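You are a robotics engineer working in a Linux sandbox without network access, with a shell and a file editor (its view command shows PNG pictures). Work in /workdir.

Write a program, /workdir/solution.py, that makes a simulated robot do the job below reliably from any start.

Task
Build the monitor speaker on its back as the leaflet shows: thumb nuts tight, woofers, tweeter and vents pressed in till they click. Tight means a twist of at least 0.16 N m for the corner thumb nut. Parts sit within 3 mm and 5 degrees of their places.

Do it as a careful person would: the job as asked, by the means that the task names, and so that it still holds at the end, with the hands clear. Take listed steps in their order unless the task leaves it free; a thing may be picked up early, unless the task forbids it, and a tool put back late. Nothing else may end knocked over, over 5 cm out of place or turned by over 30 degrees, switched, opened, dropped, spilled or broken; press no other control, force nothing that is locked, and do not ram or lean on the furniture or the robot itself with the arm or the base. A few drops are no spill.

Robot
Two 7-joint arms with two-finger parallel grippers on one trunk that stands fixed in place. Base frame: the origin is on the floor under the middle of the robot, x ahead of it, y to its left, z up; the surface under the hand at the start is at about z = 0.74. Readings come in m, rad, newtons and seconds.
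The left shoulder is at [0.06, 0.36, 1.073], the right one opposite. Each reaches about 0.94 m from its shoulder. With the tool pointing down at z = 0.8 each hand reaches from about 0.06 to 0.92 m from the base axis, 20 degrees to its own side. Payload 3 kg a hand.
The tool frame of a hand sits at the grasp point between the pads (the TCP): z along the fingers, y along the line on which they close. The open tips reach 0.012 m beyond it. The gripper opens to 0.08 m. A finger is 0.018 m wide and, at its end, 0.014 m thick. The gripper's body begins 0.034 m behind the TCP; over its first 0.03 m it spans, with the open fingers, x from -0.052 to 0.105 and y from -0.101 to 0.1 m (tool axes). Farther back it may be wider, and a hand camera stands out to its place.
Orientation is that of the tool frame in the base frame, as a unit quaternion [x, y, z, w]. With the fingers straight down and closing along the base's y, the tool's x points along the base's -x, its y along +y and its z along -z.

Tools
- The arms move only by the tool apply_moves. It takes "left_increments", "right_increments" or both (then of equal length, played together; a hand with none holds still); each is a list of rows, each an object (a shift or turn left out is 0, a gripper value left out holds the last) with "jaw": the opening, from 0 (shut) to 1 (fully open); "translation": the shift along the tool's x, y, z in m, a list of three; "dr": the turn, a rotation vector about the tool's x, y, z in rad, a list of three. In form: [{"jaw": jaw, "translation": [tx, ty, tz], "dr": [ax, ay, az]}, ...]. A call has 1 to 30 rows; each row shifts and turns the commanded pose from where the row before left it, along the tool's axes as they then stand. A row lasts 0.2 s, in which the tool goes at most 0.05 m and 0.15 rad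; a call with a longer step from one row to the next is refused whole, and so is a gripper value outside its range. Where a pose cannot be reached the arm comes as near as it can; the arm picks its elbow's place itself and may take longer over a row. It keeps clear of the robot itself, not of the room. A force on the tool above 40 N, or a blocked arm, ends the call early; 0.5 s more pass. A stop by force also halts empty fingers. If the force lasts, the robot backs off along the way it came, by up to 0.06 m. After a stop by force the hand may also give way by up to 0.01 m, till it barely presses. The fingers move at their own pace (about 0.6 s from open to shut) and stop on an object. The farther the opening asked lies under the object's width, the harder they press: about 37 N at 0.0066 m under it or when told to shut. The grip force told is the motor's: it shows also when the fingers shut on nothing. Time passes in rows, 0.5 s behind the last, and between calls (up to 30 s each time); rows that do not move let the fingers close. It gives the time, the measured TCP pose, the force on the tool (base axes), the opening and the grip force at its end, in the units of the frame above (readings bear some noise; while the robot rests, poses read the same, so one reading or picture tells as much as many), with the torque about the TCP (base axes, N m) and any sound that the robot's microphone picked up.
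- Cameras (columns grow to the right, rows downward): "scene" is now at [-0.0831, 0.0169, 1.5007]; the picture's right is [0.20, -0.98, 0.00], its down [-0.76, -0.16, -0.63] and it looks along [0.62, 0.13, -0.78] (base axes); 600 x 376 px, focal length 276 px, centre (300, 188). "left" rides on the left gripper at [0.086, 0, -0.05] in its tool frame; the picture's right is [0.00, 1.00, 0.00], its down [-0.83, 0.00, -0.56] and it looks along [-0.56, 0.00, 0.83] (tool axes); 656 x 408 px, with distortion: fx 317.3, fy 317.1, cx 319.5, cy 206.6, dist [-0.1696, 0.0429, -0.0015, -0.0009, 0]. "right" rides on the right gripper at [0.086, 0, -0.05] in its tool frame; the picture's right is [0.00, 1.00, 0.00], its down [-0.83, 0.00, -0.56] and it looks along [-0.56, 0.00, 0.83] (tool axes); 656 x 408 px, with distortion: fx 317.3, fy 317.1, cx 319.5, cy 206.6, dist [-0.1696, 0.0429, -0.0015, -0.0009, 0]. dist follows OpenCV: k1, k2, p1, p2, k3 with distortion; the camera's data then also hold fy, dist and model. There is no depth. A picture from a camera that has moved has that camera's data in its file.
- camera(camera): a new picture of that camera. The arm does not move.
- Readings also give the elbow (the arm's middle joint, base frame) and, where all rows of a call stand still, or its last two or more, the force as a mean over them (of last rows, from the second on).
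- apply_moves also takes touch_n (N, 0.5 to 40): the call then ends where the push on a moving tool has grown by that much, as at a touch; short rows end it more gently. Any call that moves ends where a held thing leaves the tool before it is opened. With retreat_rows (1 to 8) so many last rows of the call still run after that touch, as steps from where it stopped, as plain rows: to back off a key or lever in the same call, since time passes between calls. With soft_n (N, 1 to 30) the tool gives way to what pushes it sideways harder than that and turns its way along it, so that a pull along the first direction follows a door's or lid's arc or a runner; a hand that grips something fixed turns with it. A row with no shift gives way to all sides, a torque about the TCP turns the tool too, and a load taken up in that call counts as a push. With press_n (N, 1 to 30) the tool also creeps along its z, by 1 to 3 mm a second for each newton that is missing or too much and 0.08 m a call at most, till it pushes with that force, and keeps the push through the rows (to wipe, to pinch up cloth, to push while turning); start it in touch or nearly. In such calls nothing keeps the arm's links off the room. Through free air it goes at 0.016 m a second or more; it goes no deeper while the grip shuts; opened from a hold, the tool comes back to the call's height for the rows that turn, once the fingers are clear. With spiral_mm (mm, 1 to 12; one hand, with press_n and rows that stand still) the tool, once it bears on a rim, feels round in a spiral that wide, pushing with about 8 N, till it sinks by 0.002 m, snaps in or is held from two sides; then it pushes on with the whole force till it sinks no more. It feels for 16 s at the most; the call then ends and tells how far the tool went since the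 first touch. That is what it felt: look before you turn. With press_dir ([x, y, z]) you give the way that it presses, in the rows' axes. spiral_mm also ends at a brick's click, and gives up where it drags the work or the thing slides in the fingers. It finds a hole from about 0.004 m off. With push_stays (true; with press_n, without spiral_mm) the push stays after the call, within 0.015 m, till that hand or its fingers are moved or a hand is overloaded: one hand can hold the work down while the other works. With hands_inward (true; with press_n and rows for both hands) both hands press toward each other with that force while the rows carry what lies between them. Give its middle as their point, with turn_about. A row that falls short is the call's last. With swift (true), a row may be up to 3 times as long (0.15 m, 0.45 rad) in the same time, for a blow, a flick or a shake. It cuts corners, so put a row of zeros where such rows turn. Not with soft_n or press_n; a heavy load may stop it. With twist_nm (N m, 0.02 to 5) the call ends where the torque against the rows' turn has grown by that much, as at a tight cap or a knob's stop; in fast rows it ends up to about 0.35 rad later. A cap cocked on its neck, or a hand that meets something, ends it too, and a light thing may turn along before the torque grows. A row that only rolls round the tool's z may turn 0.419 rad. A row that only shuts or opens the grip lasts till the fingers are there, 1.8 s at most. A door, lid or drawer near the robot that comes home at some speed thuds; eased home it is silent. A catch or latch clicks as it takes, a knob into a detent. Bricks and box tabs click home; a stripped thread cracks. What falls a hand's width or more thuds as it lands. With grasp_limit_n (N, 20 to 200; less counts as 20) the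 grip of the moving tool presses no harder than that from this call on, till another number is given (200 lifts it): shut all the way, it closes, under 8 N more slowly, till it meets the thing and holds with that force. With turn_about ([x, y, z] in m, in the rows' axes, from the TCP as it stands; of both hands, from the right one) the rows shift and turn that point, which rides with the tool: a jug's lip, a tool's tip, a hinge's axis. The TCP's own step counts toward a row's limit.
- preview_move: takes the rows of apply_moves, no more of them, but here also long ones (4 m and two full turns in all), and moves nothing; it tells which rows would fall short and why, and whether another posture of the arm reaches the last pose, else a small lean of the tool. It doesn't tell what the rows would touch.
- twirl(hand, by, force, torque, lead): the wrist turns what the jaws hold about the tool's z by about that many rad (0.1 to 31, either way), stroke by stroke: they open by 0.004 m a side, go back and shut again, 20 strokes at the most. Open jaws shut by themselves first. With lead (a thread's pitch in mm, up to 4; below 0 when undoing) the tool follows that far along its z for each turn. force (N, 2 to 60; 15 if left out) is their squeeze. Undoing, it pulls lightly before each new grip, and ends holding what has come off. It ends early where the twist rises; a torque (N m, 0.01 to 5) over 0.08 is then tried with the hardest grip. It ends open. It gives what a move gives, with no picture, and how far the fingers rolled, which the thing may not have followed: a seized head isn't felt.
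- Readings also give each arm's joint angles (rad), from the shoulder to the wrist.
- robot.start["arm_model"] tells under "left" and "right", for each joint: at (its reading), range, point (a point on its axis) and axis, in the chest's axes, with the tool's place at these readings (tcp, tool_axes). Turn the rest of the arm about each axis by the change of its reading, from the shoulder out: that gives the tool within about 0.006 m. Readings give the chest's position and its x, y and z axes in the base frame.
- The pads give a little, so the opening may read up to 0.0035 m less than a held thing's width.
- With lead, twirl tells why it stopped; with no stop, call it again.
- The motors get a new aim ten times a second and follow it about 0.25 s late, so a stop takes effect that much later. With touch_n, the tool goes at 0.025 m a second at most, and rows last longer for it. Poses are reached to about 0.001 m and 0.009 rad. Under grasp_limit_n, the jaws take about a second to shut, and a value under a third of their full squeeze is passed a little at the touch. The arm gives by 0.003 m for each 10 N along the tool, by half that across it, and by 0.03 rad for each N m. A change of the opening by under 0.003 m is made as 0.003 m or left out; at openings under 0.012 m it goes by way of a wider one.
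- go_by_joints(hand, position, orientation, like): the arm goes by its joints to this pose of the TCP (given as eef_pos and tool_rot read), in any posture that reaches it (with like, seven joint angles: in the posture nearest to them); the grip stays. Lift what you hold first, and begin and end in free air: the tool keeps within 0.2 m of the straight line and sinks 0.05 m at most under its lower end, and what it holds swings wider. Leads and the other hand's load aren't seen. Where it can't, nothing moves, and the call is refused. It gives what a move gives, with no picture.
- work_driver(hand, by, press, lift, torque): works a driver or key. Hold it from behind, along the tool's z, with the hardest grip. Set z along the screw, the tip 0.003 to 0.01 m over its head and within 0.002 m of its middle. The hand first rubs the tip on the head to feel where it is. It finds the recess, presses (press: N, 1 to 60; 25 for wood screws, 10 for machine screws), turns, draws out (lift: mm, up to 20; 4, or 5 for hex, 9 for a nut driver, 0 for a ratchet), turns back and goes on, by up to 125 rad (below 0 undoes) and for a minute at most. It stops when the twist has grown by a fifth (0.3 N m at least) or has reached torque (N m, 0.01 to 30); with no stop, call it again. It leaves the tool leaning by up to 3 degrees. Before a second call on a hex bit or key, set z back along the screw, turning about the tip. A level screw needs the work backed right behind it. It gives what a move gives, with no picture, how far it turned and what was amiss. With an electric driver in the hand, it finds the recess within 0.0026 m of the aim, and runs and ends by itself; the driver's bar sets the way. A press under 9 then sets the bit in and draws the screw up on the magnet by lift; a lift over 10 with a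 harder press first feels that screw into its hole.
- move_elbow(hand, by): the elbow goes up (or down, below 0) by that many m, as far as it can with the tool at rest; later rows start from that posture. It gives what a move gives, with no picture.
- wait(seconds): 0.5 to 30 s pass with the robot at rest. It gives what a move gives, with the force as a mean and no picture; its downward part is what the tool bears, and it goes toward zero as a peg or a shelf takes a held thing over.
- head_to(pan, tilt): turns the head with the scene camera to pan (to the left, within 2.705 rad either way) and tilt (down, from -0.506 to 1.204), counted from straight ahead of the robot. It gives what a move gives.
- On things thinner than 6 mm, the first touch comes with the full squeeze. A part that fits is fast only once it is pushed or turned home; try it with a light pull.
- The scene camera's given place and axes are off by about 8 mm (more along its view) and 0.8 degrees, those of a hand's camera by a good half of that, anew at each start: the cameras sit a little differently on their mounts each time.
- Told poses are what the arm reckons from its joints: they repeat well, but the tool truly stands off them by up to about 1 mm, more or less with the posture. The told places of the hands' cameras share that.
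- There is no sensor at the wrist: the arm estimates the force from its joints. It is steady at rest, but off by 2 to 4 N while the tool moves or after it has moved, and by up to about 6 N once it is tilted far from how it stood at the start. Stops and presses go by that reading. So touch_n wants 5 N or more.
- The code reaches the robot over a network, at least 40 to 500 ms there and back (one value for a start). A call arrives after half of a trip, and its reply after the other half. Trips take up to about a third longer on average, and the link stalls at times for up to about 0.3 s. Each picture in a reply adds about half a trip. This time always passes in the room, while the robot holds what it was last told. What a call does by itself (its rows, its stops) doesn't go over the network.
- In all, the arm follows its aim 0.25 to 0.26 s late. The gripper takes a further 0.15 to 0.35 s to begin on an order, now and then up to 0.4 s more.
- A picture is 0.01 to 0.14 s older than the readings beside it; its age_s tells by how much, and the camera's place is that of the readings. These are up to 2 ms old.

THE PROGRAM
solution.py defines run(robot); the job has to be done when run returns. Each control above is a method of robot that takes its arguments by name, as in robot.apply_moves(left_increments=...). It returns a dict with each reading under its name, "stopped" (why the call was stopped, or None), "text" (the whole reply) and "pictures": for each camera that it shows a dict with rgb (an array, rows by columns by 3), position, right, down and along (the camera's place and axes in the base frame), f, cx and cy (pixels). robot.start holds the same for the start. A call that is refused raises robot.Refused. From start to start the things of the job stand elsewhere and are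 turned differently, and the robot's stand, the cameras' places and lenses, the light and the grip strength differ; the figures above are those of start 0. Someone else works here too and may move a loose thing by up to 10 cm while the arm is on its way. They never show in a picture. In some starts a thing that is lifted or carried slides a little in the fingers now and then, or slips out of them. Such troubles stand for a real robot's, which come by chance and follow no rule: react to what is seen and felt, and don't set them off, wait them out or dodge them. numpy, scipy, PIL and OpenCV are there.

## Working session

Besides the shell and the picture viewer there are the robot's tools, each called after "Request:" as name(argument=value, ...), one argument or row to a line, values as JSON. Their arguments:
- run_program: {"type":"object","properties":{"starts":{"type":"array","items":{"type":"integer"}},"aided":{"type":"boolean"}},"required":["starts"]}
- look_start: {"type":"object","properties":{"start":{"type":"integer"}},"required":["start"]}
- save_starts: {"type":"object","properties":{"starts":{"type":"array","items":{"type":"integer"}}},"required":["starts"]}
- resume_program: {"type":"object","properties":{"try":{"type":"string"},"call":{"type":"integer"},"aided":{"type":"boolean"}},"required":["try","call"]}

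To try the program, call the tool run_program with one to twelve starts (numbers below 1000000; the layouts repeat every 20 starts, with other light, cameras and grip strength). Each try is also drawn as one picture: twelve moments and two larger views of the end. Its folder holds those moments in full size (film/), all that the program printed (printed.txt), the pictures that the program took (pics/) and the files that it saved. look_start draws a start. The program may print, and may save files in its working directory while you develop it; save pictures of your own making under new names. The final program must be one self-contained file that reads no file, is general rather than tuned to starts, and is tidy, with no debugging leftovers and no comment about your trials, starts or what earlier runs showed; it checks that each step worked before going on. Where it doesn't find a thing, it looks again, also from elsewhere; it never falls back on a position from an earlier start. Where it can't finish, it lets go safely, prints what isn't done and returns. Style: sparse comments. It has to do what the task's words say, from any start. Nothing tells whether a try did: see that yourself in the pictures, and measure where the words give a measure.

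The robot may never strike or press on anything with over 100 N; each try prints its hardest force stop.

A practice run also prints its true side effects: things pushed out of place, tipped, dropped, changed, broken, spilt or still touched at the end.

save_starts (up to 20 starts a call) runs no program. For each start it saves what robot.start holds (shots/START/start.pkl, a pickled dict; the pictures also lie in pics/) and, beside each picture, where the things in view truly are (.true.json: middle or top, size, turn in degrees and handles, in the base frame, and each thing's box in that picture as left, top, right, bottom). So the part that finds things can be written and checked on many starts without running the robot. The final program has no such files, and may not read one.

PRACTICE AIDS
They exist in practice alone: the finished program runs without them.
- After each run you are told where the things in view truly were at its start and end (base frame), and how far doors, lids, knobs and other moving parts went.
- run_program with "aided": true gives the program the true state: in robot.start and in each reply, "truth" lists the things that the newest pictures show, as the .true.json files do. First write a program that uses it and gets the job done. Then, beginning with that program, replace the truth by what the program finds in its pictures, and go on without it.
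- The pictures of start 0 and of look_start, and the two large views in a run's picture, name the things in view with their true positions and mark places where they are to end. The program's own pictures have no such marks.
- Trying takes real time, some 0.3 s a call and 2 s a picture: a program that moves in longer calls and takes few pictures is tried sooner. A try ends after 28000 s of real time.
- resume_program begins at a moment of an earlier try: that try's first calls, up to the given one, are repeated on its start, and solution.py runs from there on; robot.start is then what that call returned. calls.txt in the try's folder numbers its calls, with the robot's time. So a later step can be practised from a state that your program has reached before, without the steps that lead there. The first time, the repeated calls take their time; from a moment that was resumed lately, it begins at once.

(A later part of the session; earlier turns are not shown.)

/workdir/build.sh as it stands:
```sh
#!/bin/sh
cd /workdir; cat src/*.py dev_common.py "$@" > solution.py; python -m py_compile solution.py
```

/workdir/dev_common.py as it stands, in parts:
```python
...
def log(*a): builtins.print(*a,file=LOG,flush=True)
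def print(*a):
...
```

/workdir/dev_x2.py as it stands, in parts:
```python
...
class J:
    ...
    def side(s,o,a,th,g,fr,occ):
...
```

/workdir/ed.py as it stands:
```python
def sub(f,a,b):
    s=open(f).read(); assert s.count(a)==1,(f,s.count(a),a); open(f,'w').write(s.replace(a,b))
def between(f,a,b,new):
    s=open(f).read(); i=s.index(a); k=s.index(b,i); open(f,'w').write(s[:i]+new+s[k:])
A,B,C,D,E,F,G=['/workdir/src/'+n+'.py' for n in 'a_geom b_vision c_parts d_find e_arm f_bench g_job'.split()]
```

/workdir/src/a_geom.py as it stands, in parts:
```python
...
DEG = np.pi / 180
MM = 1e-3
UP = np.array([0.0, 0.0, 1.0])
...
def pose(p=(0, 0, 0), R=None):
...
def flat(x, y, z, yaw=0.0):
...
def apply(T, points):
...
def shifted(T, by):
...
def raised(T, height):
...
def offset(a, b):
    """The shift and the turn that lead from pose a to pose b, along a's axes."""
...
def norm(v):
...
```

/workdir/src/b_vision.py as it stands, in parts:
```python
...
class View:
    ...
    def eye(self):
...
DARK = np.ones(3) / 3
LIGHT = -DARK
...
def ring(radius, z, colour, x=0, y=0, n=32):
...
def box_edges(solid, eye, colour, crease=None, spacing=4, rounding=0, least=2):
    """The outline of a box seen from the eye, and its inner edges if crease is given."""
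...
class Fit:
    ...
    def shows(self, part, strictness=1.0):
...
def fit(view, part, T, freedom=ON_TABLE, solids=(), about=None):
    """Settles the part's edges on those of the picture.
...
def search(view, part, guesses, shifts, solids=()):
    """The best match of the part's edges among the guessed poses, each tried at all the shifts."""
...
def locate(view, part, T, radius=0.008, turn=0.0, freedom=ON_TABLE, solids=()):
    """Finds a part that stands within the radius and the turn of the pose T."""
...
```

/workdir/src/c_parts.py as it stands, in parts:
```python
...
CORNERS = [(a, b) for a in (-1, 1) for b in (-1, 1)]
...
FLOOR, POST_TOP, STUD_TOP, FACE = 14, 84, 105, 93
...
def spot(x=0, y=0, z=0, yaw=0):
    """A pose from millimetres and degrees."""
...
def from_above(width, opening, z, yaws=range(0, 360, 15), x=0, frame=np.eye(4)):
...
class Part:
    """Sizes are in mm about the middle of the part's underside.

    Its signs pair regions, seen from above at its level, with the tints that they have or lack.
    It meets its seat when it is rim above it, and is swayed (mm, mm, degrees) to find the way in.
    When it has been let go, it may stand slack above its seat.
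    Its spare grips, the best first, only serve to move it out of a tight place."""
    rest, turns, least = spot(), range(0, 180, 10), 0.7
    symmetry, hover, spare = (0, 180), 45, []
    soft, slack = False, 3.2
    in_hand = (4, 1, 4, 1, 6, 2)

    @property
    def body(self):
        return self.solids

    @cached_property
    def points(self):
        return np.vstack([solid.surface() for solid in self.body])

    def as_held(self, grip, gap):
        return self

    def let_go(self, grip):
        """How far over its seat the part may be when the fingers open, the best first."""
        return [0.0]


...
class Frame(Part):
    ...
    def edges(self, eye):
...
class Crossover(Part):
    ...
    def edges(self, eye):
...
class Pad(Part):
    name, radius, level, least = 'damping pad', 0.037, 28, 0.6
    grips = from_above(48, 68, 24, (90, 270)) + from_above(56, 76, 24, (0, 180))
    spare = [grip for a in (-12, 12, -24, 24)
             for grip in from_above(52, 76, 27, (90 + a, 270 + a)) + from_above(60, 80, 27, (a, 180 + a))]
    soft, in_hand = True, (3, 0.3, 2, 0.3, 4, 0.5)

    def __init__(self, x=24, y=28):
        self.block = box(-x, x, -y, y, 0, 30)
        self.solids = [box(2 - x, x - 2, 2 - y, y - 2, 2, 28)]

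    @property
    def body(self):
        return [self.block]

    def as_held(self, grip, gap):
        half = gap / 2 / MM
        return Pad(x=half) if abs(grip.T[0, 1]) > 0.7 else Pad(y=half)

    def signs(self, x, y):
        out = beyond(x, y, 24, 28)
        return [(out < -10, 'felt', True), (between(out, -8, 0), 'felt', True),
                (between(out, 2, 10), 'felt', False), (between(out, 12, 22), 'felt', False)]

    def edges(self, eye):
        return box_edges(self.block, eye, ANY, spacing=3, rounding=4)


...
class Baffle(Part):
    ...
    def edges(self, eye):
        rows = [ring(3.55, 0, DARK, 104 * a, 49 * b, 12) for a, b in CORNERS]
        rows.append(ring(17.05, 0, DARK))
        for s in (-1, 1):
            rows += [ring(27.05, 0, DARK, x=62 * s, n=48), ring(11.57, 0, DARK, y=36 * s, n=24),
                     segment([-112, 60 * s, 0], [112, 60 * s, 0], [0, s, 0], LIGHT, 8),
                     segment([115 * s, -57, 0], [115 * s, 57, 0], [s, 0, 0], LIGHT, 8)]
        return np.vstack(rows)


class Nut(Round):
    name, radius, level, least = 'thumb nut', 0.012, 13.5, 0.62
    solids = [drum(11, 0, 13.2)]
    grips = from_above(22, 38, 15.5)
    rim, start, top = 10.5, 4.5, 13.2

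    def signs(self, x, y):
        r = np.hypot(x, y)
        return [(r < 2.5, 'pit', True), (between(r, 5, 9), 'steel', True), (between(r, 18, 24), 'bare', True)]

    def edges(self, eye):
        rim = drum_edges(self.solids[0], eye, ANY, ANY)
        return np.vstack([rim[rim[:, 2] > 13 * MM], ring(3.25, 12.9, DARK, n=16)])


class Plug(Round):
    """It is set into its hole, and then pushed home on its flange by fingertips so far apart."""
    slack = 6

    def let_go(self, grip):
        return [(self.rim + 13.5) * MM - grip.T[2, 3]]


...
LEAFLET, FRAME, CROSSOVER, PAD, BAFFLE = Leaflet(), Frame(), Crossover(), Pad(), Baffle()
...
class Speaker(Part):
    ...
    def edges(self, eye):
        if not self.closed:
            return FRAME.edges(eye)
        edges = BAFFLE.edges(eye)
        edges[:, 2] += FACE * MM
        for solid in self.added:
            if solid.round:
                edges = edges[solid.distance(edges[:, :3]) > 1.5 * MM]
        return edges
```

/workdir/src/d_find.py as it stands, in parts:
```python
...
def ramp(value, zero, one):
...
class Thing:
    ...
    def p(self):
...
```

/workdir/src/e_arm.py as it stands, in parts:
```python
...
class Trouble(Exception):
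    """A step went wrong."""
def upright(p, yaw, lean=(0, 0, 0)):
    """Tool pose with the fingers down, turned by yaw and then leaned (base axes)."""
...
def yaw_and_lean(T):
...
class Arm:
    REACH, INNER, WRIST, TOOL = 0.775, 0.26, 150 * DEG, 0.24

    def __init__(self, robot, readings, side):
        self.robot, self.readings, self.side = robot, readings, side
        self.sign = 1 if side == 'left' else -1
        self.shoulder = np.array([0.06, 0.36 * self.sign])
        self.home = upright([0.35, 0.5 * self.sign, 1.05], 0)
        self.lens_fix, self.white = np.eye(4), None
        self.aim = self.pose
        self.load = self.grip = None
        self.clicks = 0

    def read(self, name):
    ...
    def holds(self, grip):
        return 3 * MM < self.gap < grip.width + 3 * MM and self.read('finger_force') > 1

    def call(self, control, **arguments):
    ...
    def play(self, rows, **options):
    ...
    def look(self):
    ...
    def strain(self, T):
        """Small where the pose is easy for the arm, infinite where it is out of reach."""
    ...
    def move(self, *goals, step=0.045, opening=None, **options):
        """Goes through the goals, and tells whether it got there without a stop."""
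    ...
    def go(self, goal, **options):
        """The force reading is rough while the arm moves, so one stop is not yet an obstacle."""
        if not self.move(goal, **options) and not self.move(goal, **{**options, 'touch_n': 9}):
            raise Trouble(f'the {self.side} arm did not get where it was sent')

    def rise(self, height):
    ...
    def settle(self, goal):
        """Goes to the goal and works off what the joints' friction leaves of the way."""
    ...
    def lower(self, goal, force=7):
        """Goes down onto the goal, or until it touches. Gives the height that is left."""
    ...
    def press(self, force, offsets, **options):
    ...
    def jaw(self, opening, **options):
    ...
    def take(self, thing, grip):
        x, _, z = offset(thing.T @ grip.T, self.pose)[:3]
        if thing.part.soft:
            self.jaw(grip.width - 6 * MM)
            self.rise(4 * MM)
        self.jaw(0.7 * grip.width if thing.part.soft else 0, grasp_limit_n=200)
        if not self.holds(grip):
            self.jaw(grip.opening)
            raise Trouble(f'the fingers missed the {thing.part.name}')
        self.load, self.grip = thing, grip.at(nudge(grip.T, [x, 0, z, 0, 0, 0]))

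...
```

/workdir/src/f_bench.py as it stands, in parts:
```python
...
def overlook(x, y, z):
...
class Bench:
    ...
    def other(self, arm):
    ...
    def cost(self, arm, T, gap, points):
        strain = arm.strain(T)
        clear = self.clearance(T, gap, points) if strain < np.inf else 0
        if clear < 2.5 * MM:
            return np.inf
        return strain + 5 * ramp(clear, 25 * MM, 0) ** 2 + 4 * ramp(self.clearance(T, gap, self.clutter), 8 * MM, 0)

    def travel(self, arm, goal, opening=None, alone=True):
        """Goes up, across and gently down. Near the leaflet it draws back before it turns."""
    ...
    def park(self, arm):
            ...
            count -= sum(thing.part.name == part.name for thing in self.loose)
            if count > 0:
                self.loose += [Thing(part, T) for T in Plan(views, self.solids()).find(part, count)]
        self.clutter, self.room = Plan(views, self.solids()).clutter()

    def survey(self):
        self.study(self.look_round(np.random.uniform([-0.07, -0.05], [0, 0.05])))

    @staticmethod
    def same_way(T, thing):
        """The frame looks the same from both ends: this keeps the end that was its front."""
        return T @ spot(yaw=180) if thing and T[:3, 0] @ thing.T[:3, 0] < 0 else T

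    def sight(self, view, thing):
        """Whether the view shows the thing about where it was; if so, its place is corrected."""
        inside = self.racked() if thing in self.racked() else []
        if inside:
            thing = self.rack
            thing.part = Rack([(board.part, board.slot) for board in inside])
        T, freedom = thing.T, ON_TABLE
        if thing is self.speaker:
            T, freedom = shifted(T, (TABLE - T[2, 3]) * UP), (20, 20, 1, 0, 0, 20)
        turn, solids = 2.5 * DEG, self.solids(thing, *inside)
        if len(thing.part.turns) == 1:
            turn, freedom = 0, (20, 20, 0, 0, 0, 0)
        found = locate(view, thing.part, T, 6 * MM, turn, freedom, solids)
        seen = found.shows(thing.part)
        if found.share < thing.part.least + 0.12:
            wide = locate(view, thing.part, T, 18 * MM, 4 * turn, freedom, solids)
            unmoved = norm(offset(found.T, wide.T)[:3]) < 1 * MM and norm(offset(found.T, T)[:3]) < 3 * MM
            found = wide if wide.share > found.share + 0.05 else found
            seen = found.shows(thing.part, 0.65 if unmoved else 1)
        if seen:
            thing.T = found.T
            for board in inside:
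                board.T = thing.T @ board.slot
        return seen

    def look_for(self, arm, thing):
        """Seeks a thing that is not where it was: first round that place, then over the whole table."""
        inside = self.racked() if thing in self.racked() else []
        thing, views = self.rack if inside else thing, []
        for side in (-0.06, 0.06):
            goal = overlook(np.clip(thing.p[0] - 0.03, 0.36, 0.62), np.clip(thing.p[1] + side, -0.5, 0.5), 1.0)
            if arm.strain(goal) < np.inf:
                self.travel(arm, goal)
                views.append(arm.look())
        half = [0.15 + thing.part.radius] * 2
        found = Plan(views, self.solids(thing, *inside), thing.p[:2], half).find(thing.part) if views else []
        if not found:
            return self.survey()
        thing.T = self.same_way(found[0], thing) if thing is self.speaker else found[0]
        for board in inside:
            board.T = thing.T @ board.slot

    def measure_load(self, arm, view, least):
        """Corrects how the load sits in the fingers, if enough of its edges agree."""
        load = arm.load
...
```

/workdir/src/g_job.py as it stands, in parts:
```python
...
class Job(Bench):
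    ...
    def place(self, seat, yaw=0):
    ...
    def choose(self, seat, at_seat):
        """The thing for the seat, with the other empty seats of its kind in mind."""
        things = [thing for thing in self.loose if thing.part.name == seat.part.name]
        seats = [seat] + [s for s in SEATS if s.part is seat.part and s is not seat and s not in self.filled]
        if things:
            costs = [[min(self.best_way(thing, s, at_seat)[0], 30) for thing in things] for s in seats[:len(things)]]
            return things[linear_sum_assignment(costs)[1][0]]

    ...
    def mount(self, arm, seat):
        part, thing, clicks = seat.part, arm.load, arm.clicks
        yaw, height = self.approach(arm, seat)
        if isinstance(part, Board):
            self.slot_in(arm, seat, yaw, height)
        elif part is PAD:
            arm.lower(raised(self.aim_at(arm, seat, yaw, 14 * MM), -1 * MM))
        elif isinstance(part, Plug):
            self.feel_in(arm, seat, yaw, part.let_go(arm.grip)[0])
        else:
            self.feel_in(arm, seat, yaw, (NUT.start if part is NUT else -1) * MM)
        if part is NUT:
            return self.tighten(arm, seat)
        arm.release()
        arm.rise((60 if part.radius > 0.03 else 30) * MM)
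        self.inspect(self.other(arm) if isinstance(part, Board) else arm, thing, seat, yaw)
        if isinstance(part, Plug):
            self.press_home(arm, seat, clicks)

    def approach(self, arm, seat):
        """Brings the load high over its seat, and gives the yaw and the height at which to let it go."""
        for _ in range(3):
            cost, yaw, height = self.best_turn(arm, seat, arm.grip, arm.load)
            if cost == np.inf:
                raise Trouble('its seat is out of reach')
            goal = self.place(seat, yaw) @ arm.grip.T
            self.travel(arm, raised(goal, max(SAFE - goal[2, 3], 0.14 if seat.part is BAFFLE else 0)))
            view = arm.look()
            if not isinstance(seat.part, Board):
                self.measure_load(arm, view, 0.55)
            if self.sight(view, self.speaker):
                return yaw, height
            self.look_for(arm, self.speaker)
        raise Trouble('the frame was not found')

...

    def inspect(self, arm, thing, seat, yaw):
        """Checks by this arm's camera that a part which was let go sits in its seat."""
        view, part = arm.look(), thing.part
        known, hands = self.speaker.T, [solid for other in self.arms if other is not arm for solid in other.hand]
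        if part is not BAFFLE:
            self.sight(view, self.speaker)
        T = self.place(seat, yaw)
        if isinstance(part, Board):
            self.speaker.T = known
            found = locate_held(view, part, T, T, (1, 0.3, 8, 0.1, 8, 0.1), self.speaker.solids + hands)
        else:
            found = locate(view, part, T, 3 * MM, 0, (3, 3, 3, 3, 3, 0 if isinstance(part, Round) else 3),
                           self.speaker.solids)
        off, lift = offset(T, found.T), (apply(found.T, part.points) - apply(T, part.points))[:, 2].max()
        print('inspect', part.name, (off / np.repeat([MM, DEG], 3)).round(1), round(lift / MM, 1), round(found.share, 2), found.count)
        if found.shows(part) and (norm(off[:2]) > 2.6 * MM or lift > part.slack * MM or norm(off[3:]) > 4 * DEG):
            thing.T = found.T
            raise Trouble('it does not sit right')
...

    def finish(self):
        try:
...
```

```bash
cd /workdir && python - <<'E'
import re,glob
for f in sorted(glob.glob('runs/020_*/log.txt')):
    L=open(f).read().split('\n'); 
    for i,l in enumerate(L):
        if l.startswith('-- pick') and 'pad' in l:
            out=[]
            for m in L[i+1:i+32]:
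                if m.startswith('-- pick'): break
                g=re.search(r'\] (g[\d.]+ \d+N)(.*)',m)
                if g and not g.group(1).endswith(' 0N') and len(out)<4: out.append(g.group(1)+('*' if 'left the tool' in m else '')+('F' if 'passed its limit' in m else ''))
                if m.startswith(' held'): out.append(re.sub(' +',' ',m.split('pad')[1]).split(']')[0]+']'+m[-8:-4])
            print(f[14:17],' | '.join(out))
E
```

```text
100 g42.3 1N | g42.3 1N | g34.3 6N | g35.0 4N* |  [-8.8 -0.3 7.6]0.48 |  [ 0.3 -0.3 13.2]1.00
100 g50.5 1N* | g50.4 1N | g34.3 14N* | g40.8 5N |  [ 0.7 -0.5 3.7]0.95 |  [-0.1 0.5 -0. ]1.00
101 g50.7 3N | g50.3 2N | g34.0 14N* | g40.3 5N |  [2.7 0.2 0. ]0.61 |  [-1.5 0.6 2.1]0.95
101 g50.3 3N | g50.3 3N | g39.2 11N | g34.0 13N* |  [1.6 0.7 5.7]0.74 |  [-2. -0.1 1.4]0.98
101 g50.7 3N | g50.7 3N | g40.0 7N
101 g53.3 2NF | g52.5 1N | g41.8 4N* | g41.8 4N
101 
101 g42.5 2N | g42.5 1N | g34.4 6N | g35.2 6N* |  [-0.4 0. 1.7]0.93 |  [ 1.3 0. -0.6]1.00
101 g42.5 2N | g42.5 1N | g34.0 5N | g34.8 4N |  [ 0.9 0.8 -0.5]0.90 |  [ 0.5 -0.1 0.3]0.98
102 
102 
102 
102 
102 
102 
104 g50.2 2N | g50.2 1N* | g50.2 2N | g38.9 6N* |  [0.6 1. 1. ]0.79 |  [0.2 0.2 0.2]1.00
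104 g50.2 1N | g50.2 1N* | g50.2 1N
104 g49.2 2N* | g49.2 1N | g40.6 6N | g40.6 5N |  [ 1.6 0.3 -0.5]0.72 |  [-1.7 0.7 2.2]1.00
104 g42.2 2N | g42.6 2N | g34.7 6N | g34.7 5N |  [-0.9 0.2 3.4]0.83 |  [ 2. -0.4 -0.5]0.73
105 g42.1 2N* | g42.1 2N | g28.9 20N* | g28.6 18N
105 g41.3 3N* | g41.3 2N | g32.9 6N* | g32.9 7N |  [10. 0.2 -4.9]0.54 |  [-0.8 -0.9 3.2]0.83
105 g48.3 2N* | g48.3 2N | g39.7 6N | g39.7 6N
105 g42.1 1N | g42.1 2N* | g42.1 2N | g33.5 6N* |  [-0.2 -0.7 2.5]0.70 |  [ 0.2 -0.3 0.6]0.88
105 g50.2 2N | g50.5 3N | g38.1 7N* | g38.1 6N
105 g39.4 3N* | g42.4 4N | g34.0 6N | g34.0 6N |  [ 1.6 -1. 3.7]0.81 |  [ 0.5 -0.2 0.5]0.98
105 g47.8 2N* | g50.2 2N | g38.6 8N* | g38.6 6N
105 g41.8 2N* | g41.8 2N | g27.8 16N* | g34.6 5N |  [ 2.7 -0.7 3.1]0.93 |  [ 0.6 -0.7 -0. ]1.00
105 g45.9 2N | g45.9 1N | g36.7 4N | g37.0 4N
105 
105 g48.3 3N* | g50.5 2N | g38.6 6N* | g38.6 7N |  [ 3.2 0.1 -0.9]0.71 |  [ 0.5 -0.3 0. ]0.60
105 g50.2 1N* | g50.2 1N | g38.3 8N* | g38.3 7N |  [ 1.9 -1.1 -0.2]0.68 |  [-1.2 -0.6 0.9]0.98
105 g49.1 2N* | g49.1 2N | g33.5 16N* | g40.5 6N |  [ 2.5 -0.4 -0.5]0.59 |  [-0.2 -0.6 1.5]0.72
105 g48.6 2N* | g48.3 2N | g39.7 6N | g39.7 6N |  [ 2. -0. -1.6]0.68 |  [-3.4 -0.6 5.2]0.85
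106 g43.0 2N | g43.0 3N | g35.0 6N | g35.0 5N |  [0.2 0. 1.8]0.86 |  [ 0.6 -0.2 0.3]1.00
106 g43.0 3N | g43.0 2N | g35.0 6N | g34.7 5N |  [-0.3 0.4 0.5]0.80 |  [ 1.2 -0.3 -0.1]1.00
107 g42.1 1N | g42.1 1N* | g42.1 2N | g34.0 6N |  [-1.9 -0.7 4.6]0.66 |  [-0.1 0.3 -0.5]0.93
107 g50.3 1N | g50.1 1N* | g50.1 1N | g39.1 6N* |  [ 0.8 -0. 1.3]0.75 |  [-0.5 -0.2 0.2]1.00
107 g49.7 1N* | g49.6 2N | g40.2 7N | g39.9 6N |  [ 0.7 -0.4 0.2]0.68 |  [-0.8 -1.1 1.5]0.88
107 g50.7 3N | g50.3 1N | g39.8 8N | g34.9 3N* |  [ 1.3 -0.5 10.5]0.71 |  [ 0.1 -0.6 -0.3]0.76
107 g49.6 2N* | g49.4 2N | g41.0 5N | g39.3 2N* |  [ 4.4 -0. -2.4]0.71 |  [ 0.1 -0.2 -0.5]0.71
107 g49.6 1N* | g49.6 2N | g40.5 7N | g40.2 5N |  [-3.1 -0.8 7.2]0.80 |  [ 1.1 0. -0.8]0.75
107 g49.8 1N* | g49.8 1N | g33.7 14N* | g40.5 6N |  [ 1.9 -0.5 1.7]0.78 |  [-0.1 -0.4 -0.6]0.74
107 g49.7 2N | g49.6 1N* | g49.6 2N | g40.3 6N |  [ 0.1 -1.1 2.5]0.90 |  [ 1.1 -0.7 -1.5]0.94
108 g42.2 2N | g42.2 2N | g33.8 6N* | g33.8 6N |  [ 0.5 -1.2 0.4]0.81 |  [-0.1 -0.1 0.6]0.93
108 g41.8 2N* | g41.8 2N | g28.1 18N* | g34.6 5N |  [ 3.1 -0.5 1.7]0.59 |  [-1.6 -0.4 0.7]0.52
109 g42.6 2N | g42.4 2N | g34.3 6N | g34.3 6N |  [ 0.1 0.9 -0.2]0.90 |  [ 0.3 -0.3 0.5]1.00
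109 g41.3 2N* | g41.1 2N | g33.3 7N* | g33.3 6N |  [-0.3 0.6 1.4]0.90 |  [ 0.1 -0.1 0. ]1.00
```

```bash
cd /workdir && cat > dev_x6.py <<'E'
def run(robot):
    j=Job(robot); a=j.arms[0]; j.park(j.arms[1])
    def pads():
        t=a.call('camera',camera='left')['truth']; t=t['things'] if isinstance(t,dict) else t
        return [flat(*x['centre'],x['yaw']*DEG)@spot(z=-15) for x in t if 'pad' in x['name']]
    j.travel(a,overlook(.45,.33,1.0),.08); P=min(pads(),key=lambda T:T[1,3])
    def near(p): return min(pads(),key=lambda T:norm(T[:3,3]-p))
    for rep in range(2):
      for z in (24,18.5):
        for sq in (6,9,13):
            for w,yaws in ((48,(90,270)),(56,(0,180))):
                g=min(from_above(w,w+20,z,yaws),key=lambda g:a.strain(P@g.T)); G=P@g.T
                a.go(raised(G,.04),opening=g.opening); a.move(G,step=.01); n=0
                r=a.play([{'jaw':(w-sq)/80}]); s=['*' if r['stopped'] else '-','%.1f %.0fN z%.0f'%(a.gap*1e3,a.read('finger_force'),a.read('force')[2])]; a.aim=G if not r['stopped'] else a.pose
                for T in (raised(G,.03),raised(G,.15),shifted(G,[.1,0,.15]),raised(G,.15),raised(G,.03)):
                    ok=a.move(T); s.append('-' if ok else '*')
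                    if not ok: a.move(T)
                Q=near(a.pose[:3,3]); o=offset(a.pose,Q@g.T)
                log('RES',z,sq,w,' '.join(s),'%.1f %.0fN'%(a.gap*1e3,a.read('finger_force')),(o[:3]*1e3).round(1))
                a.lower(raised(G,o[2])); a.jaw(g.opening); a.go(raised(G,.05)); P=near(P[:3,3]); 
E
./build.sh dev_x6.py
```

```text
(no output)
```

Request:
run_program(
  starts=[106,107],
  aided=true,
)

```text
start 106: the program ran to its end; ended at 452 s after 321 calls; force stops 0; side effects: none; picture: runs/023_start106/film.png
truly, at the start (base frame, m): speaker frame middle [0.556, 0.059, 0.792], turned -90.0 degrees; crossover board middle [0.358, -0.164, 0.75], turned 95.0 degrees; damping pad middle [0.461, 0.377, 0.755], turned -57.0 degrees; damping pad middle [0.473, 0.27, 0.755], turned -41.0 degrees; long side board middle [0.61, 0.325, 0.783], turned -80.0 degrees; long side board middle [0.655, 0.333, 0.783], turned -80.0 degrees; short side board middle [0.556, 0.373, 0.783], turned -80.0 degrees; short side board middle [0.577, 0.259, 0.783], turned -80.0 degrees; front baffle middle [0.407, 0.08, 0.758], turned -90.0 degrees; corner thumb nut middle [0.644, -0.352, 0.747], turned 28.0 degrees; corner thumb nut middle [0.505, -0.127, 0.747], turned 14.0 degrees; corner thumb nut middle [0.588, -0.164, 0.747], turned -13.0 degrees; corner thumb nut middle [0.437, -0.368, 0.747], turned -107.0 degrees; tweeter middle [0.757, -0.13, 0.752], turned -128.0 degrees; bass vent middle [0.388, -0.075, 0.751], turned -15.0 degrees; bass vent middle [0.666, -0.189, 0.751], turned 119.0 degrees
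truly, at the end (base frame, m): speaker frame middle [0.556, 0.059, 0.792], turned -90.0 degrees; crossover board middle [0.358, -0.164, 0.75], turned 95.0 degrees; damping pad middle [0.461, 0.377, 0.755], turned -57.0 degrees; damping pad middle [0.483, 0.262, 0.755], turned -41.0 degrees; long side board middle [0.61, 0.325, 0.783], turned -80.0 degrees; short side board middle [0.556, 0.373, 0.783], turned -80.0 degrees; short side board middle [0.577, 0.259, 0.783], turned -80.0 degrees; front baffle middle [0.407, 0.08, 0.758], turned -90.0 degrees; corner thumb nut middle [0.644, -0.352, 0.747], turned 28.0 degrees; corner thumb nut middle [0.505, -0.127, 0.747], turned 14.0 degrees; corner thumb nut middle [0.588, -0.164, 0.747], turned -13.0 degrees; corner thumb nut middle [0.437, -0.368, 0.747], turned -107.0 degrees; tweeter middle [0.757, -0.13, 0.752], turned -128.0 degrees; bass vent middle [0.388, -0.075, 0.751], turned -15.0 degrees; bass vent middle [0.666, -0.189, 0.751], turned 119.0 degrees; woofer middle [0.708, -0.054, 0.759], turned -92.0 degrees

start 107: the program ran to its end; ended at 395 s after 317 calls; force stops 0; side effects: none; picture: runs/023_start107/film.png
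truly, at the start (base frame, m): speaker frame middle [0.677, -0.041, 0.792], turned 121.0 degrees; crossover board middle [0.459, -0.166, 0.75], turned -78.0 degrees; damping pad middle [0.384, 0.273, 0.755], turned -59.0 degrees; damping pad middle [0.522, 0.257, 0.755], turned 23.0 degrees; long side board middle [0.654, 0.221, 0.783], turned -84.0 degrees; long side board middle [0.699, 0.226, 0.783], turned -84.0 degrees; short side board middle [0.604, 0.275, 0.783], turned -84.0 degrees; short side board middle [0.615, 0.159, 0.783], turned -84.0 degrees; front baffle middle [0.462, 0.011, 0.758], turned -105.0 degrees; corner thumb nut middle [0.643, -0.224, 0.747], turned 167.0 degrees; corner thumb nut middle [0.511, -0.262, 0.747], turned 31.0 degrees; corner thumb nut middle [0.479, -0.324, 0.747], turned 6.0 degrees; corner thumb nut middle [0.685, -0.384, 0.747], turned 155.0 degrees; tweeter middle [0.585, -0.214, 0.752], turned 62.0 degrees; bass vent middle [0.517, -0.468, 0.751], turned 98.0 degrees; bass vent middle [0.392, -0.269, 0.751], turned -48.0 degrees
truly, at the end (base frame, m): speaker frame middle [0.677, -0.041, 0.792], turned 121.0 degrees; crossover board middle [0.459, -0.166, 0.75], turned -78.0 degrees; damping pad middle [0.384, 0.273, 0.755], turned -59.0 degrees; damping pad middle [0.529, 0.338, 0.755], turned 23.0 degrees; long side board middle [0.654, 0.221, 0.783], turned -84.0 degrees; long side board middle [0.699, 0.226, 0.783], turned -84.0 degrees; short side board middle [0.604, 0.274, 0.783], turned -84.0 degrees; short side board middle [0.615, 0.159, 0.783], turned -84.0 degrees; front baffle middle [0.462, 0.011, 0.758], turned -105.0 degrees; corner thumb nut middle [0.643, -0.224, 0.747], turned 167.0 degrees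; corner thumb nut middle [0.511, -0.262, 0.747], turned 31.0 degrees; corner thumb nut middle [0.479, -0.324, 0.747], turned 6.0 degrees; corner thumb nut middle [0.685, -0.384, 0.747], turned 155.0 degrees; tweeter middle [0.585, -0.214, 0.752], turned 62.0 degrees; bass vent middle [0.517, -0.468, 0.751], turned 98.0 degrees; bass vent middle [0.392, -0.269, 0.751], turned -48.0 degrees
```

```bash
cd /workdir && paste <(grep RES runs/023_start106/log.txt | awk '{$1="";printf "%-66s\n",$0}') <(grep RES runs/023_start107/log.txt | cut -c13-)
```

```text
 24 6 48 - 42.7 2N z1 - - - - - 42.7 2N [ 0.4 -0. 0.3]            	- 42.0 0N z24 - - - - - 42.0 0N [69.2 34.7 30.9]
 24 6 56 - 50.0 2N z1 * - - - - 50.0 1N [1. 0.1 1.7]              	- 50.4 1N z1 - - - - - 51.0 3N [ 0.3 -0.3  3. ]
 24 9 48 - 40.3 4N z2 - - - - - 39.9 3N [ 0.4 -0. 3.9]            	* 39.3 1N z4 - - - - - 39.6 3N [-1.7  0.   0.3]
 24 9 56 - 47.9 2N z1 - - - - - 47.6 2N [-0.2 0.1 0.7]            	- 47.5 3N z1 - - - - - 47.5 2N [-0.4 -0.2  1.1]
 24 13 48 - 36.4 4N z2 - - - - - 36.4 4N [0.1 0. 1.8]             	 - 36.0 8N z1 * - - - - 35.6 0N [-0.3 -0.1 30.9]
 24 13 56 - 43.4 4N z0 - - - - - 43.4 3N [-0.2 0.1 2.3]           	 - 43.5 3N z1 - - - - - 43.5 3N [-0.5 -0.2  0.4]
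 18.5 6 48 - 42.0 2N z1 * - - - - 42.0 2N [ 0.4 -0.1 1.9]         	8 - 42.1 2N z3 * - - - - 42.0 2N [-0.7  0.2  1.2]
 18.5 6 56 - 50.0 2N z2 * - - - - 49.3 1N [-0. 0.3 0.8]           	6 - 50.4 1N z3 - - - - - 50.4 1N [ 0.8 -0.   0.9]
 18.5 9 48 - 39.9 3N z1 - - - - - 39.5 3N [0.8 0.5 2.2]           	8 - 39.3 3N z-0 - - - - - 39.3 3N [1.1 0.2 2.1]
 18.5 9 56 - 47.9 3N z1 - - - - - 47.6 2N [-0.2 -0.2 2.4]         	6 * 46.5 3N z1 - - - - - 46.5 3N [-0.2 -0.8  2.5]
 18.5 13 48 - 36.4 4N z3 - - - - - 36.4 4N [0.1 0.4 2.2]          	48 - 35.8 5N z3 - - - - - 35.8 4N [1.7 0.3 1.1]
 18.5 13 56 - 43.4 4N z2 - - - - - 43.4 3N [0.3 0.2 3.1]          	56 - 44.1 5N z0 - - - - - 44.0 3N [-0.3  0.1  0.7]
 24 6 48 - 42.3 3N z0 - * - - - 41.6 0N [ 1.8 9.4 30.3]           	- 42.6 2N z1 - - - - - 42.8 4N [ 1.3 -0.1  3.6]
 24 6 56 - 50.8 3N z0 - - - - - 50.8 3N [-0.7 -0. 5. ]            	- 50.4 2N z1 - - - - - 51.0 4N [-0.4 -0.   3.9]
 24 9 48 - 39.5 3N z1 - - - - - 39.5 2N [0.5 0.4 1. ]             	- 39.3 3N z2 - - - - - 39.3 3N [-0.7  0.3  0.4]
 24 9 56 - 47.3 3N z2 * - - - - 46.9 2N [ 0.4 -0.7 2.1]           	* 46.9 0N z3 - - - - - 47.3 2N [ 0.1 -0.6  1.2]
 24 13 48 - 36.7 4N z0 - - - - - 36.7 4N [0.5 0.4 0.8]            	 - 36.3 5N z4 - - - - - 35.8 5N [-0.  -0.4  1. ]
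 24 13 56 - 44.1 4N z1 - - - - - 43.7 3N [0.1 1.8 1.6]            	 - 44.1 4N z0 - - - - - 44.0 4N [0.2 5.3 0.9]
 18.5 6 48 - 42.7 2N z2 - - - - - 42.3 1N [-0.7 -0.2 1.2]         	8 - 42.6 2N z2 - - - - - 42.4 1N [-0.7  0.4  1.6]
 18.5 6 56 - 50.4 2N z1 * - - - - 50.0 1N [ 0.6 -0. 2. ]          	6 * 49.6 2N z1 - - - - - 49.6 1N [-0.4 -0.5  3. ]
 18.5 9 48 - 40.3 3N z-1 - - - - - 39.9 2N [0.3 0.2 0.3]          	8 - 39.3 2N z1 - - - - - 39.3 3N [0.1 0.6 0.8]
 18.5 9 56 - 47.9 3N z1 - - - - - 47.6 2N [-0.4 0.5 1.4]          	6 * 47.0 2N z2 - - - - - 47.0 2N [ 0.  -0.3  1.7]
 18.5 13 48 - 36.7 5N z2 - - - - - 36.4 4N [-0.1 0.1 1.4]         	48 - 36.3 4N z2 - - - - - 36.3 4N [-0.1  0.6  0.7]
 18.5 13 56 - 44.8 3N z-1 - - - - - 43.4 4N [ 0. -0.7 1.3]        	56 - 43.7 4N z1 - - - - - 43.4 4N [ 0.1 -0.8  0.4]
```

```bash
cd /workdir && python - <<'E'
from ed import *
sub(C,"grips = from_above(48, 68, 24, (90, 270)) + from_above(56, 76, 24, (0, 180))","grips = from_above(48, 68, 19, (90, 270)) + from_above(56, 76, 19, (0, 180))")
sub(C,"""    spare = [grip for a in (-12, 12, -24, 24)
             for grip in from_above(52, 76, 27, (90 + a, 270 + a)) + from_above(60, 80, 27, (a, 180 + a))]""",
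"""    spare = [grip for a, more in ((0, 0), (-12, 4), (12, 4), (-24, 4), (24, 4)) for grip in
             from_above(48 + more, 76, 26, (90 + a, 270 + a)) + from_above(56 + more, 80, 26, (a, 180 + a))]""")
sub(E,"""        if thing.part.soft:
            self.jaw(grip.width - 6 * MM)
            self.rise(4 * MM)
        self.jaw(0.7 * grip.width if thing.part.soft else 0, grasp_limit_n=200)
""","""        self.jaw(grip.width - 13 * MM if thing.part.soft else 0, grasp_limit_n=200)
""")
sub(E,"""        return 3 * MM < self.gap < grip.width + 3 * MM and self.read('finger_force') > 1
""","""        if self.read('finger_force') <= 1.5:
            self.readings.update(self.robot.wait(seconds=0.5), stopped=self.readings['stopped'])
        return 3 * MM < self.gap < grip.width + 3 * MM and self.read('finger_force') > 1.5
""")
sub(E,"0.775, 0.26, 150","0.775, 0.305, 150")
sub(E,"upright([0.35, 0.5 * self.sign, 1.05], 0)","upright([0.3, 0.6 * self.sign, 1.05], 0)")
sub(E,"        self.clicks = 0\n","        self.clicks, self.unreached = 0, []\n")
sub(E,"""            return np.inf
        return (wrist / self.WRIST) ** 2 + ramp(stretch, 0.68, self.REACH) + ramp(stretch, 0.32, self.INNER)""",
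"""            return np.inf
        if any(norm(T[:2, 3] - U[:2, 3]) < 0.02 and norm(offset(T, U)[3:]) < 0.5 for U in self.unreached):
            return np.inf
        return (wrist / self.WRIST) ** 2 + ramp(stretch, 0.68, self.REACH) + ramp(stretch, 0.34, self.INNER)""")
sub(E,"""'touch_n': 9}):
""","""'touch_n': 9}):
            self.unreached += [] if self.readings['stopped'] else [goal]
""")
between(C,"        rows = [ring(3.55, 0, DARK","class Nut",'''        return np.vstack([box_edges(self.solids[0], eye, LIGHT, spacing=8), ring(17.05, 0, DARK)]
                         + [ring(3.55, 0, DARK, 104 * a, 49 * b, 12) for a, b in CORNERS]
                         + [ring(27.05, 0, DARK, x=62 * s, n=48) for s in (-1, 1)]
                         + [ring(11.57, 0, DARK, y=36 * s, n=24) for s in (-1, 1)])


''')
sub(C,"        edges = BAFFLE.edges(eye)\n","        edges = BAFFLE.edges(eye - FACE * MM * UP)\n")
sub(G,"""        seats = [seat] + [s for""","""        things = [thing for thing in things if norm(thing.p - self.place(seat)[:3, 3]) < 0.025] or things
        seats = [seat] + [s for""")
between(G,"        self.inspect(self.other(arm) if isinstance","    def approach(",'''        thing.T = self.place(seat, yaw)
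        if isinstance(part, Plug):
            self.press_home(arm, thing, clicks)
        elif not isinstance(part, Board):
            self.inspect(arm, thing, seat, yaw)
        elif height:
            self.inspect_board(self.other(arm), thing)

''')
between(G,"    def inspect(self","    def finish(",'''    @staticmethod
    def check(thing, found, height, aside=np.inf):
        """Objects if the thing was found to stand higher than it should, or off to a side."""
        part, off = thing.part, offset(thing.T, found.T)
        lift = (apply(found.T, part.points) - apply(thing.T, part.points))[:, 2].max()
        print('inspect', part.name, (off / np.repeat([MM, DEG], 3)).round(1), round(lift / MM, 1), round(found.share, 2), found.count)
        if found.shows(part):
            thing.T = found.T
            if lift > height or norm(off[:2]) > aside:
                raise Trouble('it does not sit right')

    def inspect(self, arm, thing, seat, yaw):
        view = arm.look()
        if thing.part is not BAFFLE:
            self.sight(view, self.speaker)
        thing.T = self.place(seat, yaw)
        self.check(thing, locate(view, thing.part, thing.T, 3 * MM, 0, [3] * 6, self.speaker.solids), 3.2 * MM, 3 * MM)

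    def inspect_board(self, watcher, board):
        """For a board that was left to slide the rest of its way down."""
        view, solids = watcher.look(), self.speaker.solids + self.other(watcher).hand
        self.check(board, max((fit(view, board.part, raised(board.T, z), (1, 1, 3, 0.1, 3, 0.1), solids, board.T)
                               for z in np.arange(0, 40, 2) * MM), key=lambda found: found.count), 5 * MM)

    def press_home(self, arm, plug, clicks):
        """Pushes on the flange with both fingertips, harder each time, until it clicks."""
        part, yaw, depth = plug.part, yaw_and_lean(arm.aim)[0], plug.p[2]
        for forces in ((14, 26, 32), (26, 36)):
            self.check(plug, locate(arm.look(), part, plug.T, 3 * MM, 0, (2, 2, 2, 3, 3, 0), self.speaker.solids), 7 * MM)
            goal = upright([*plug.p[:2], depth + (part.top + 12) * MM], yaw)
            arm.go(raised(goal, 12 * MM), opening=part.apart * MM, touch_n=12)
            arm.settle(raised(goal, 8 * MM))
            arm.lower(goal)
            for force in forces:
                if arm.clicks == clicks:
                    arm.press(force, [np.eye(4)] * 8)
            arm.rise(30 * MM)
            if arm.clicks > clicks:
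                return
        self.faults.append(f'a {part.name} did not click')

''')
sub(C,"soft, slack = False, 3.2","soft = False")
sub(C,"    When it has been let go, it may stand slack above its seat.\n","")
sub(C,"    slack = 6\n","")
E
cat t_j1.py; ./build.sh; (python t_j1.py 0 1 2 3 4 5 > v/j1.txt 2>&1 & python t_j1.py 6 7 8 9 10 11 > v/j2.txt 2>&1; wait); cat v/j1.txt v/j2.txt
```

```text
# offline: study + planning on the datasets
from lib import *
import time
class FakeRobot:
    start=pickle.load(open('shots/0/start.pkl','rb'))
def studied(k):
    j=Job(FakeRobot); f='v/study%d.pkl'%k
    if not os.path.exists(f):
        d=dataset(DATA[k]); V=[]
        for v in d['views']:
            if v['tag']=='survey':
                a=j.arms[v['side']=='right']; a.lens_fix=inv(v['view'].told)@v['view'].T; a.white=v['view'].white; V.append((a,v['view']))
        j.study(V)
        nm=lambda p:[k for k,v in globals().items() if v is p and k.isupper()][0]
        pickle.dump((d['name'],j.speaker.T,j.rack.T,j.leaflet.T,[(nm(t.part),t.T,t.slot) for t in j.loose],j.clutter,j.room),open(f,'wb'))
    j.name,S,R,L,loose,j.clutter,j.room=pickle.load(open(f,'rb'))
    j.loose=[Thing(globals()[n],T,s) for n,T,s in loose]
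    j.speaker=Thing(Speaker(),S); j.leaflet=Thing(LEAFLET,L); j.rack=Thing(Rack([(t.part,t.slot) for t in j.loose if t.slot is not None]),R)
    return j
def why(j,arm,T,gap,but):
    o=['str%.3f wr%.0f'%(arm.stretch(T),arm.wrist(T[:3,3],yaw_and_lean(T)[0])/DEG)]
    for t in j.things(but):
        c=j.clearance(T,gap,apply(t.T,t.part.points))
        if c<.012: o.append('%s %.1f'%(t.part.name.split()[-1],c*1e3))
    return ' '.join(o)
if __name__=='__main__':
  for k in map(int,sys.argv[1:]):
    t0=time.time(); j=studied(k); out=['%d %s'%(k,j.name)]; notes=[]
    for step in STEPS:
        if step[0].part is LONG_BOARD:
            rec=[]; j.pick=lambda a,t,g:(rec.append((a,t,g)),True)[1]
            def sd(a,T):
                a,t,g=rec[-1]; out.append('RELAY(early %s %s cl%.1f w%.0f lean%.0f %s->%s)'%(t.part.name,a.side,1e3*j.clearance(t.T@g.T,g.opening,j.points(t)),g.width*1e3,tilt_of(t.T@g.T)/DEG,t.p[:2].round(2),T[:2,3].round(2))); t.T=T
            j.set_down=sd; j.make_room()
        for seat in sorted(step, key=lambda seat: -j.arms[0].stretch(j.place(seat))):
            at={}; t=j.choose(seat,at); c,a,g=j.best_way(t,seat,at); W=a
            if W: s='%s%s%.1f'%(seat.part.name.split()[-1][:3],a.side[0].upper(),c)
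            else:
                rec=[]; j.pick=lambda a,t,g:(rec.append((a,g)),True)[1]; j.set_down=lambda a,T:rec.append(T)
                try: j.relay(t,seat); s='RELAY(%s %s cl%.1f w%.0f lean%.0f %s->%s)'%(seat.part.name,rec[0][0].side,1e3*j.clearance(t.T@rec[0][1].T,rec[0][1].opening,j.points(t)),rec[0][1].width*1e3,tilt_of(t.T@rec[0][1].T)/DEG,t.p[:2].round(2),rec[1][:2,3].round(2))
                except Trouble as e:
                    s='FAIL(%s)'%(seat.part.name); notes.append('%s at %s seat %s: %s'%(seat.part.name,t.p[:2],j.place(seat)[:2,3],{(a.side[0],seat.part.grips.index(g)):round(float(c),1) for (a,s_,g),c in at.items() if s_ is seat}))
                    if min(at.values())==np.inf:
                      for a in j.arms:
                        for g in seat.part.grips[:4]:
                            T=raised(j.place(seat)@g.T,seat.part.let_go(g)[-1])
                            if a.stretch(T)<.85: notes.append('   %s %s'%(a.side,why(j,a,T,g.width+.01,t)))
            if W and isinstance(seat.part,Board):
                s+='h%.0f'%(j.best_turn(a,seat,g,t)[2]*1e3); G=j.place(seat,j.best_turn(a,seat,g,t)[1])@g.T; a.readings[a.side+'_eef_pos']=G[:3,3]; a.load=t
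                try: s+='w%.0f'%wrap((yaw_and_lean(j.watch_from(a,j.place(seat)))[0]-yaw_of(j.place(seat)))/DEG-90,180)
                except Trouble: s+='NOWATCH'
                a.load=None
            out.append(s); j.loose.remove(t); j.filled.append(seat); j.speaker.part=Speaker(j.filled)
    print(*out,'%.0fs'%(time.time()-t0)); [print('    ',n) for n in notes]
0 22 boaL0.0 RELAY(damping pad left cl20.6 w60 lean27 [0.6  0.22]->[0.66 0.28]) RELAY(damping pad right cl24.2 w56 lean0 [0.34 0.29]->[ 0.54 -0.24]) boaL3.7h0w30 boaL2.2h0w-40 boaL0.9h0w0 boaL0.8h0w0 bafL0.6 nutR1.0 nutR1.2 nutL1.3 nutR1.0 tweR0.6 venR1.3 RELAY(bass vent right cl20.9 w44 lean0 [ 0.4  -0.14]->[ 0.39 -0.18]) wooL3.3 wooR2.2 11s
1 23 boaL0.3 padR3.2 padR6.5 boaL4.2h0w0 boaL2.4h0w0 boaL8.4h36w30 boaL0.5h0w30 bafR0.4 nutR1.8 nutL2.0 nutL1.3 nutR1.4 tweL0.4 venL5.4 RELAY(bass vent right cl19.9 w44 lean15 [ 0.69 -0.16]->[ 0.66 -0.22]) wooR0.8 wooR0.4 10s
2 27 boaR0.3 padR5.6 RELAY(damping pad left cl21.9 w56 lean0 [0.52 0.26]->[0.46 0.2 ]) boaL4.5h0w10 boaL3.9h0w-0 boaR1.7h0w0 boaL0.8h0w-10 bafR0.5 nutR3.4 nutR1.0 nutR1.8 nutR1.6 tweR0.2 venR2.2 venR3.1 wooR0.4 wooR0.3 9s
3 24 boaL0.6 RELAY(damping pad left cl10.3 w56 lean0 [0.7  0.26]->[0.68 0.16]) padR2.9 boaL4.0h0w-0 boaL2.4h0w-0 boaL7.9h36w40 boaL0.5h0w30 bafL0.3 nutR1.8 nutL2.6 nutR1.0 nutR1.0 tweL0.3 venL5.8 RELAY(bass vent right cl29.4 w44 lean15 [ 0.51 -0.1 ]->[ 0.5  -0.15]) wooR1.0 wooR0.4 9s
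4 25 boaL0.2 padL3.2 FAIL(damping pad) RELAY(early thumb nut right cl10.3 w22 lean15 [0.77 0.02]->[ 0.68 -0.1 ]) boaL3.8h0w40 boaL2.3h0w30 boaL0.8h0w0 boaL0.7h0w-10 bafL0.4 nutL2.0 nutL1.1 nutR2.1 nutL2.7 tweL3.0 venR1.2 venR2.2 wooR1.3 RELAY(woofer right cl45.0 w58 lean27 [ 0.88 -0.09]->[ 0.68 -0.08]) 8s
     damping pad at [0.8  0.34] seat [0.65 0.24]: {('l', 0): inf, ('l', 1): inf, ('l', 2): inf, ('l', 3): inf, ('r', 0): inf, ('r', 1): inf, ('r', 2): inf, ('r', 3): inf}
        left str0.601 wr-121 frame 6.9 board 0.0 board 0.0
        left str0.601 wr59 frame 6.9 board 0.0 board 0.0
        left str0.601 wr149 frame 2.0
        left str0.601 wr-31 frame 2.0 board 5.4 board 5.2
        right str0.843 wr92 frame 6.9 board 0.0 board 0.0
        right str0.843 wr-88 frame 6.9 board 0.0 board 0.0
        right str0.843 wr2 frame 2.0
        right str0.843 wr-178 frame 2.0 board 5.4 board 5.2
5 28 boaL1.8 padR6.2 padL4.4 boaL4.1h0w0 boaL3.8h0w0 boaL2.2h0w30 boaL0.6h0w20 bafL0.3 nutL1.1 nutL1.0 nutR1.0 nutR1.2 tweR0.2 venR1.1 venR1.0 wooR1.1 wooR1.1 8s
6 29 boaR0.2 padL3.0 padL3.6 boaL3.9h0w30 boaL3.6h0w30 boaL1.0h0w0 boaL0.9h0w0 bafL0.5 RELAY(thumb nut right cl9.9 w22 lean15 [ 0.67 -0.09]->[ 0.64 -0.12]) nutR1.0 nutL1.0 nutL1.2 tweR1.0 venR1.2 venL1.5 wooR0.1 wooL3.6 11s
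7 30 boaL0.4 padL2.6 padL3.6 boaL4.1h0w-10 boaL3.9h0w-10 boaL0.6h0w30 boaL0.6h0w20 bafL0.2 nutL1.5 nutL1.2 nutR1.0 nutR1.3 tweL0.0 venR1.5 venR2.2 wooL1.2 wooR0.8 7s
8 33 boaL0.2 padL3.1 FAIL(damping pad) RELAY(early thumb nut left cl11.9 w22 lean15 [ 0.57 -0.05]->[ 0.54 -0.1 ]) RELAY(early bass vent left cl10.7 w44 lean0 [0.67 0.06]->[ 0.46 -0.06]) boaL3.7h0w30 boaL3.6h0w30 boaL0.8h0w0 boaL0.8h0w0 bafL0.5 nutR1.0 nutR1.0 nutL1.1 nutL1.0 tweR0.1 venR2.6 venL1.5 wooR0.1 wooR1.4 14s
     damping pad at [0.69 0.25] seat [0.57 0.16]: {('l', 0): inf, ('l', 1): inf, ('l', 2): inf, ('l', 3): inf, ('r', 0): inf, ('r', 1): inf, ('r', 2): inf, ('r', 3): inf}
        left str0.550 wr-113 frame 6.9 board 0.0
        left str0.550 wr67 frame 6.9 board 0.0
        left str0.550 wr157 frame 2.0
        left str0.550 wr-23 frame 2.0 board 0.0
        right str0.728 wr90 frame 6.9 board 0.0
        right str0.728 wr-90 frame 6.9 board 0.0
        right str0.728 wr0 frame 2.0
        right str0.728 wr-180 frame 2.0 board 0.0
9 34 boaR1.7 padL2.8 padL5.4 boaL3.9h0w0 boaL2.4h0w0 boaL2.3h0w50 boaL0.7h0w-20 bafL0.4 nutL1.0 nutL1.5 nutR1.0 nutL1.1 tweR0.5 venR1.4 venR1.3 wooL0.2 wooR0.4 9s
10 36 boaR0.2 padL3.5 padR2.7 boaL4.0h0w0 boaL3.8h0w0 boaL0.9h0w20 boaL0.5h0w50 bafR0.4 nutR1.2 nutL1.4 nutL4.2 nutR1.2 tweL0.0 venR1.3 venR2.6 wooR0.3 wooR0.9 10s
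11 39 boaL0.8 padL5.5 padL3.1 boaL3.8h0w30 boaL2.6h0w30 boaL0.9h0w0 boaL0.8h0w0 bafL0.5 nutR1.3 nutR1.0 nutL3.5 nutL1.2 tweR4.6 venR1.4 RELAY(bass vent right cl18.7 w16 lean15 [ 0.77 -0.06]->[ 0.69 -0.12]) wooL0.1 wooL0.1 10s
```

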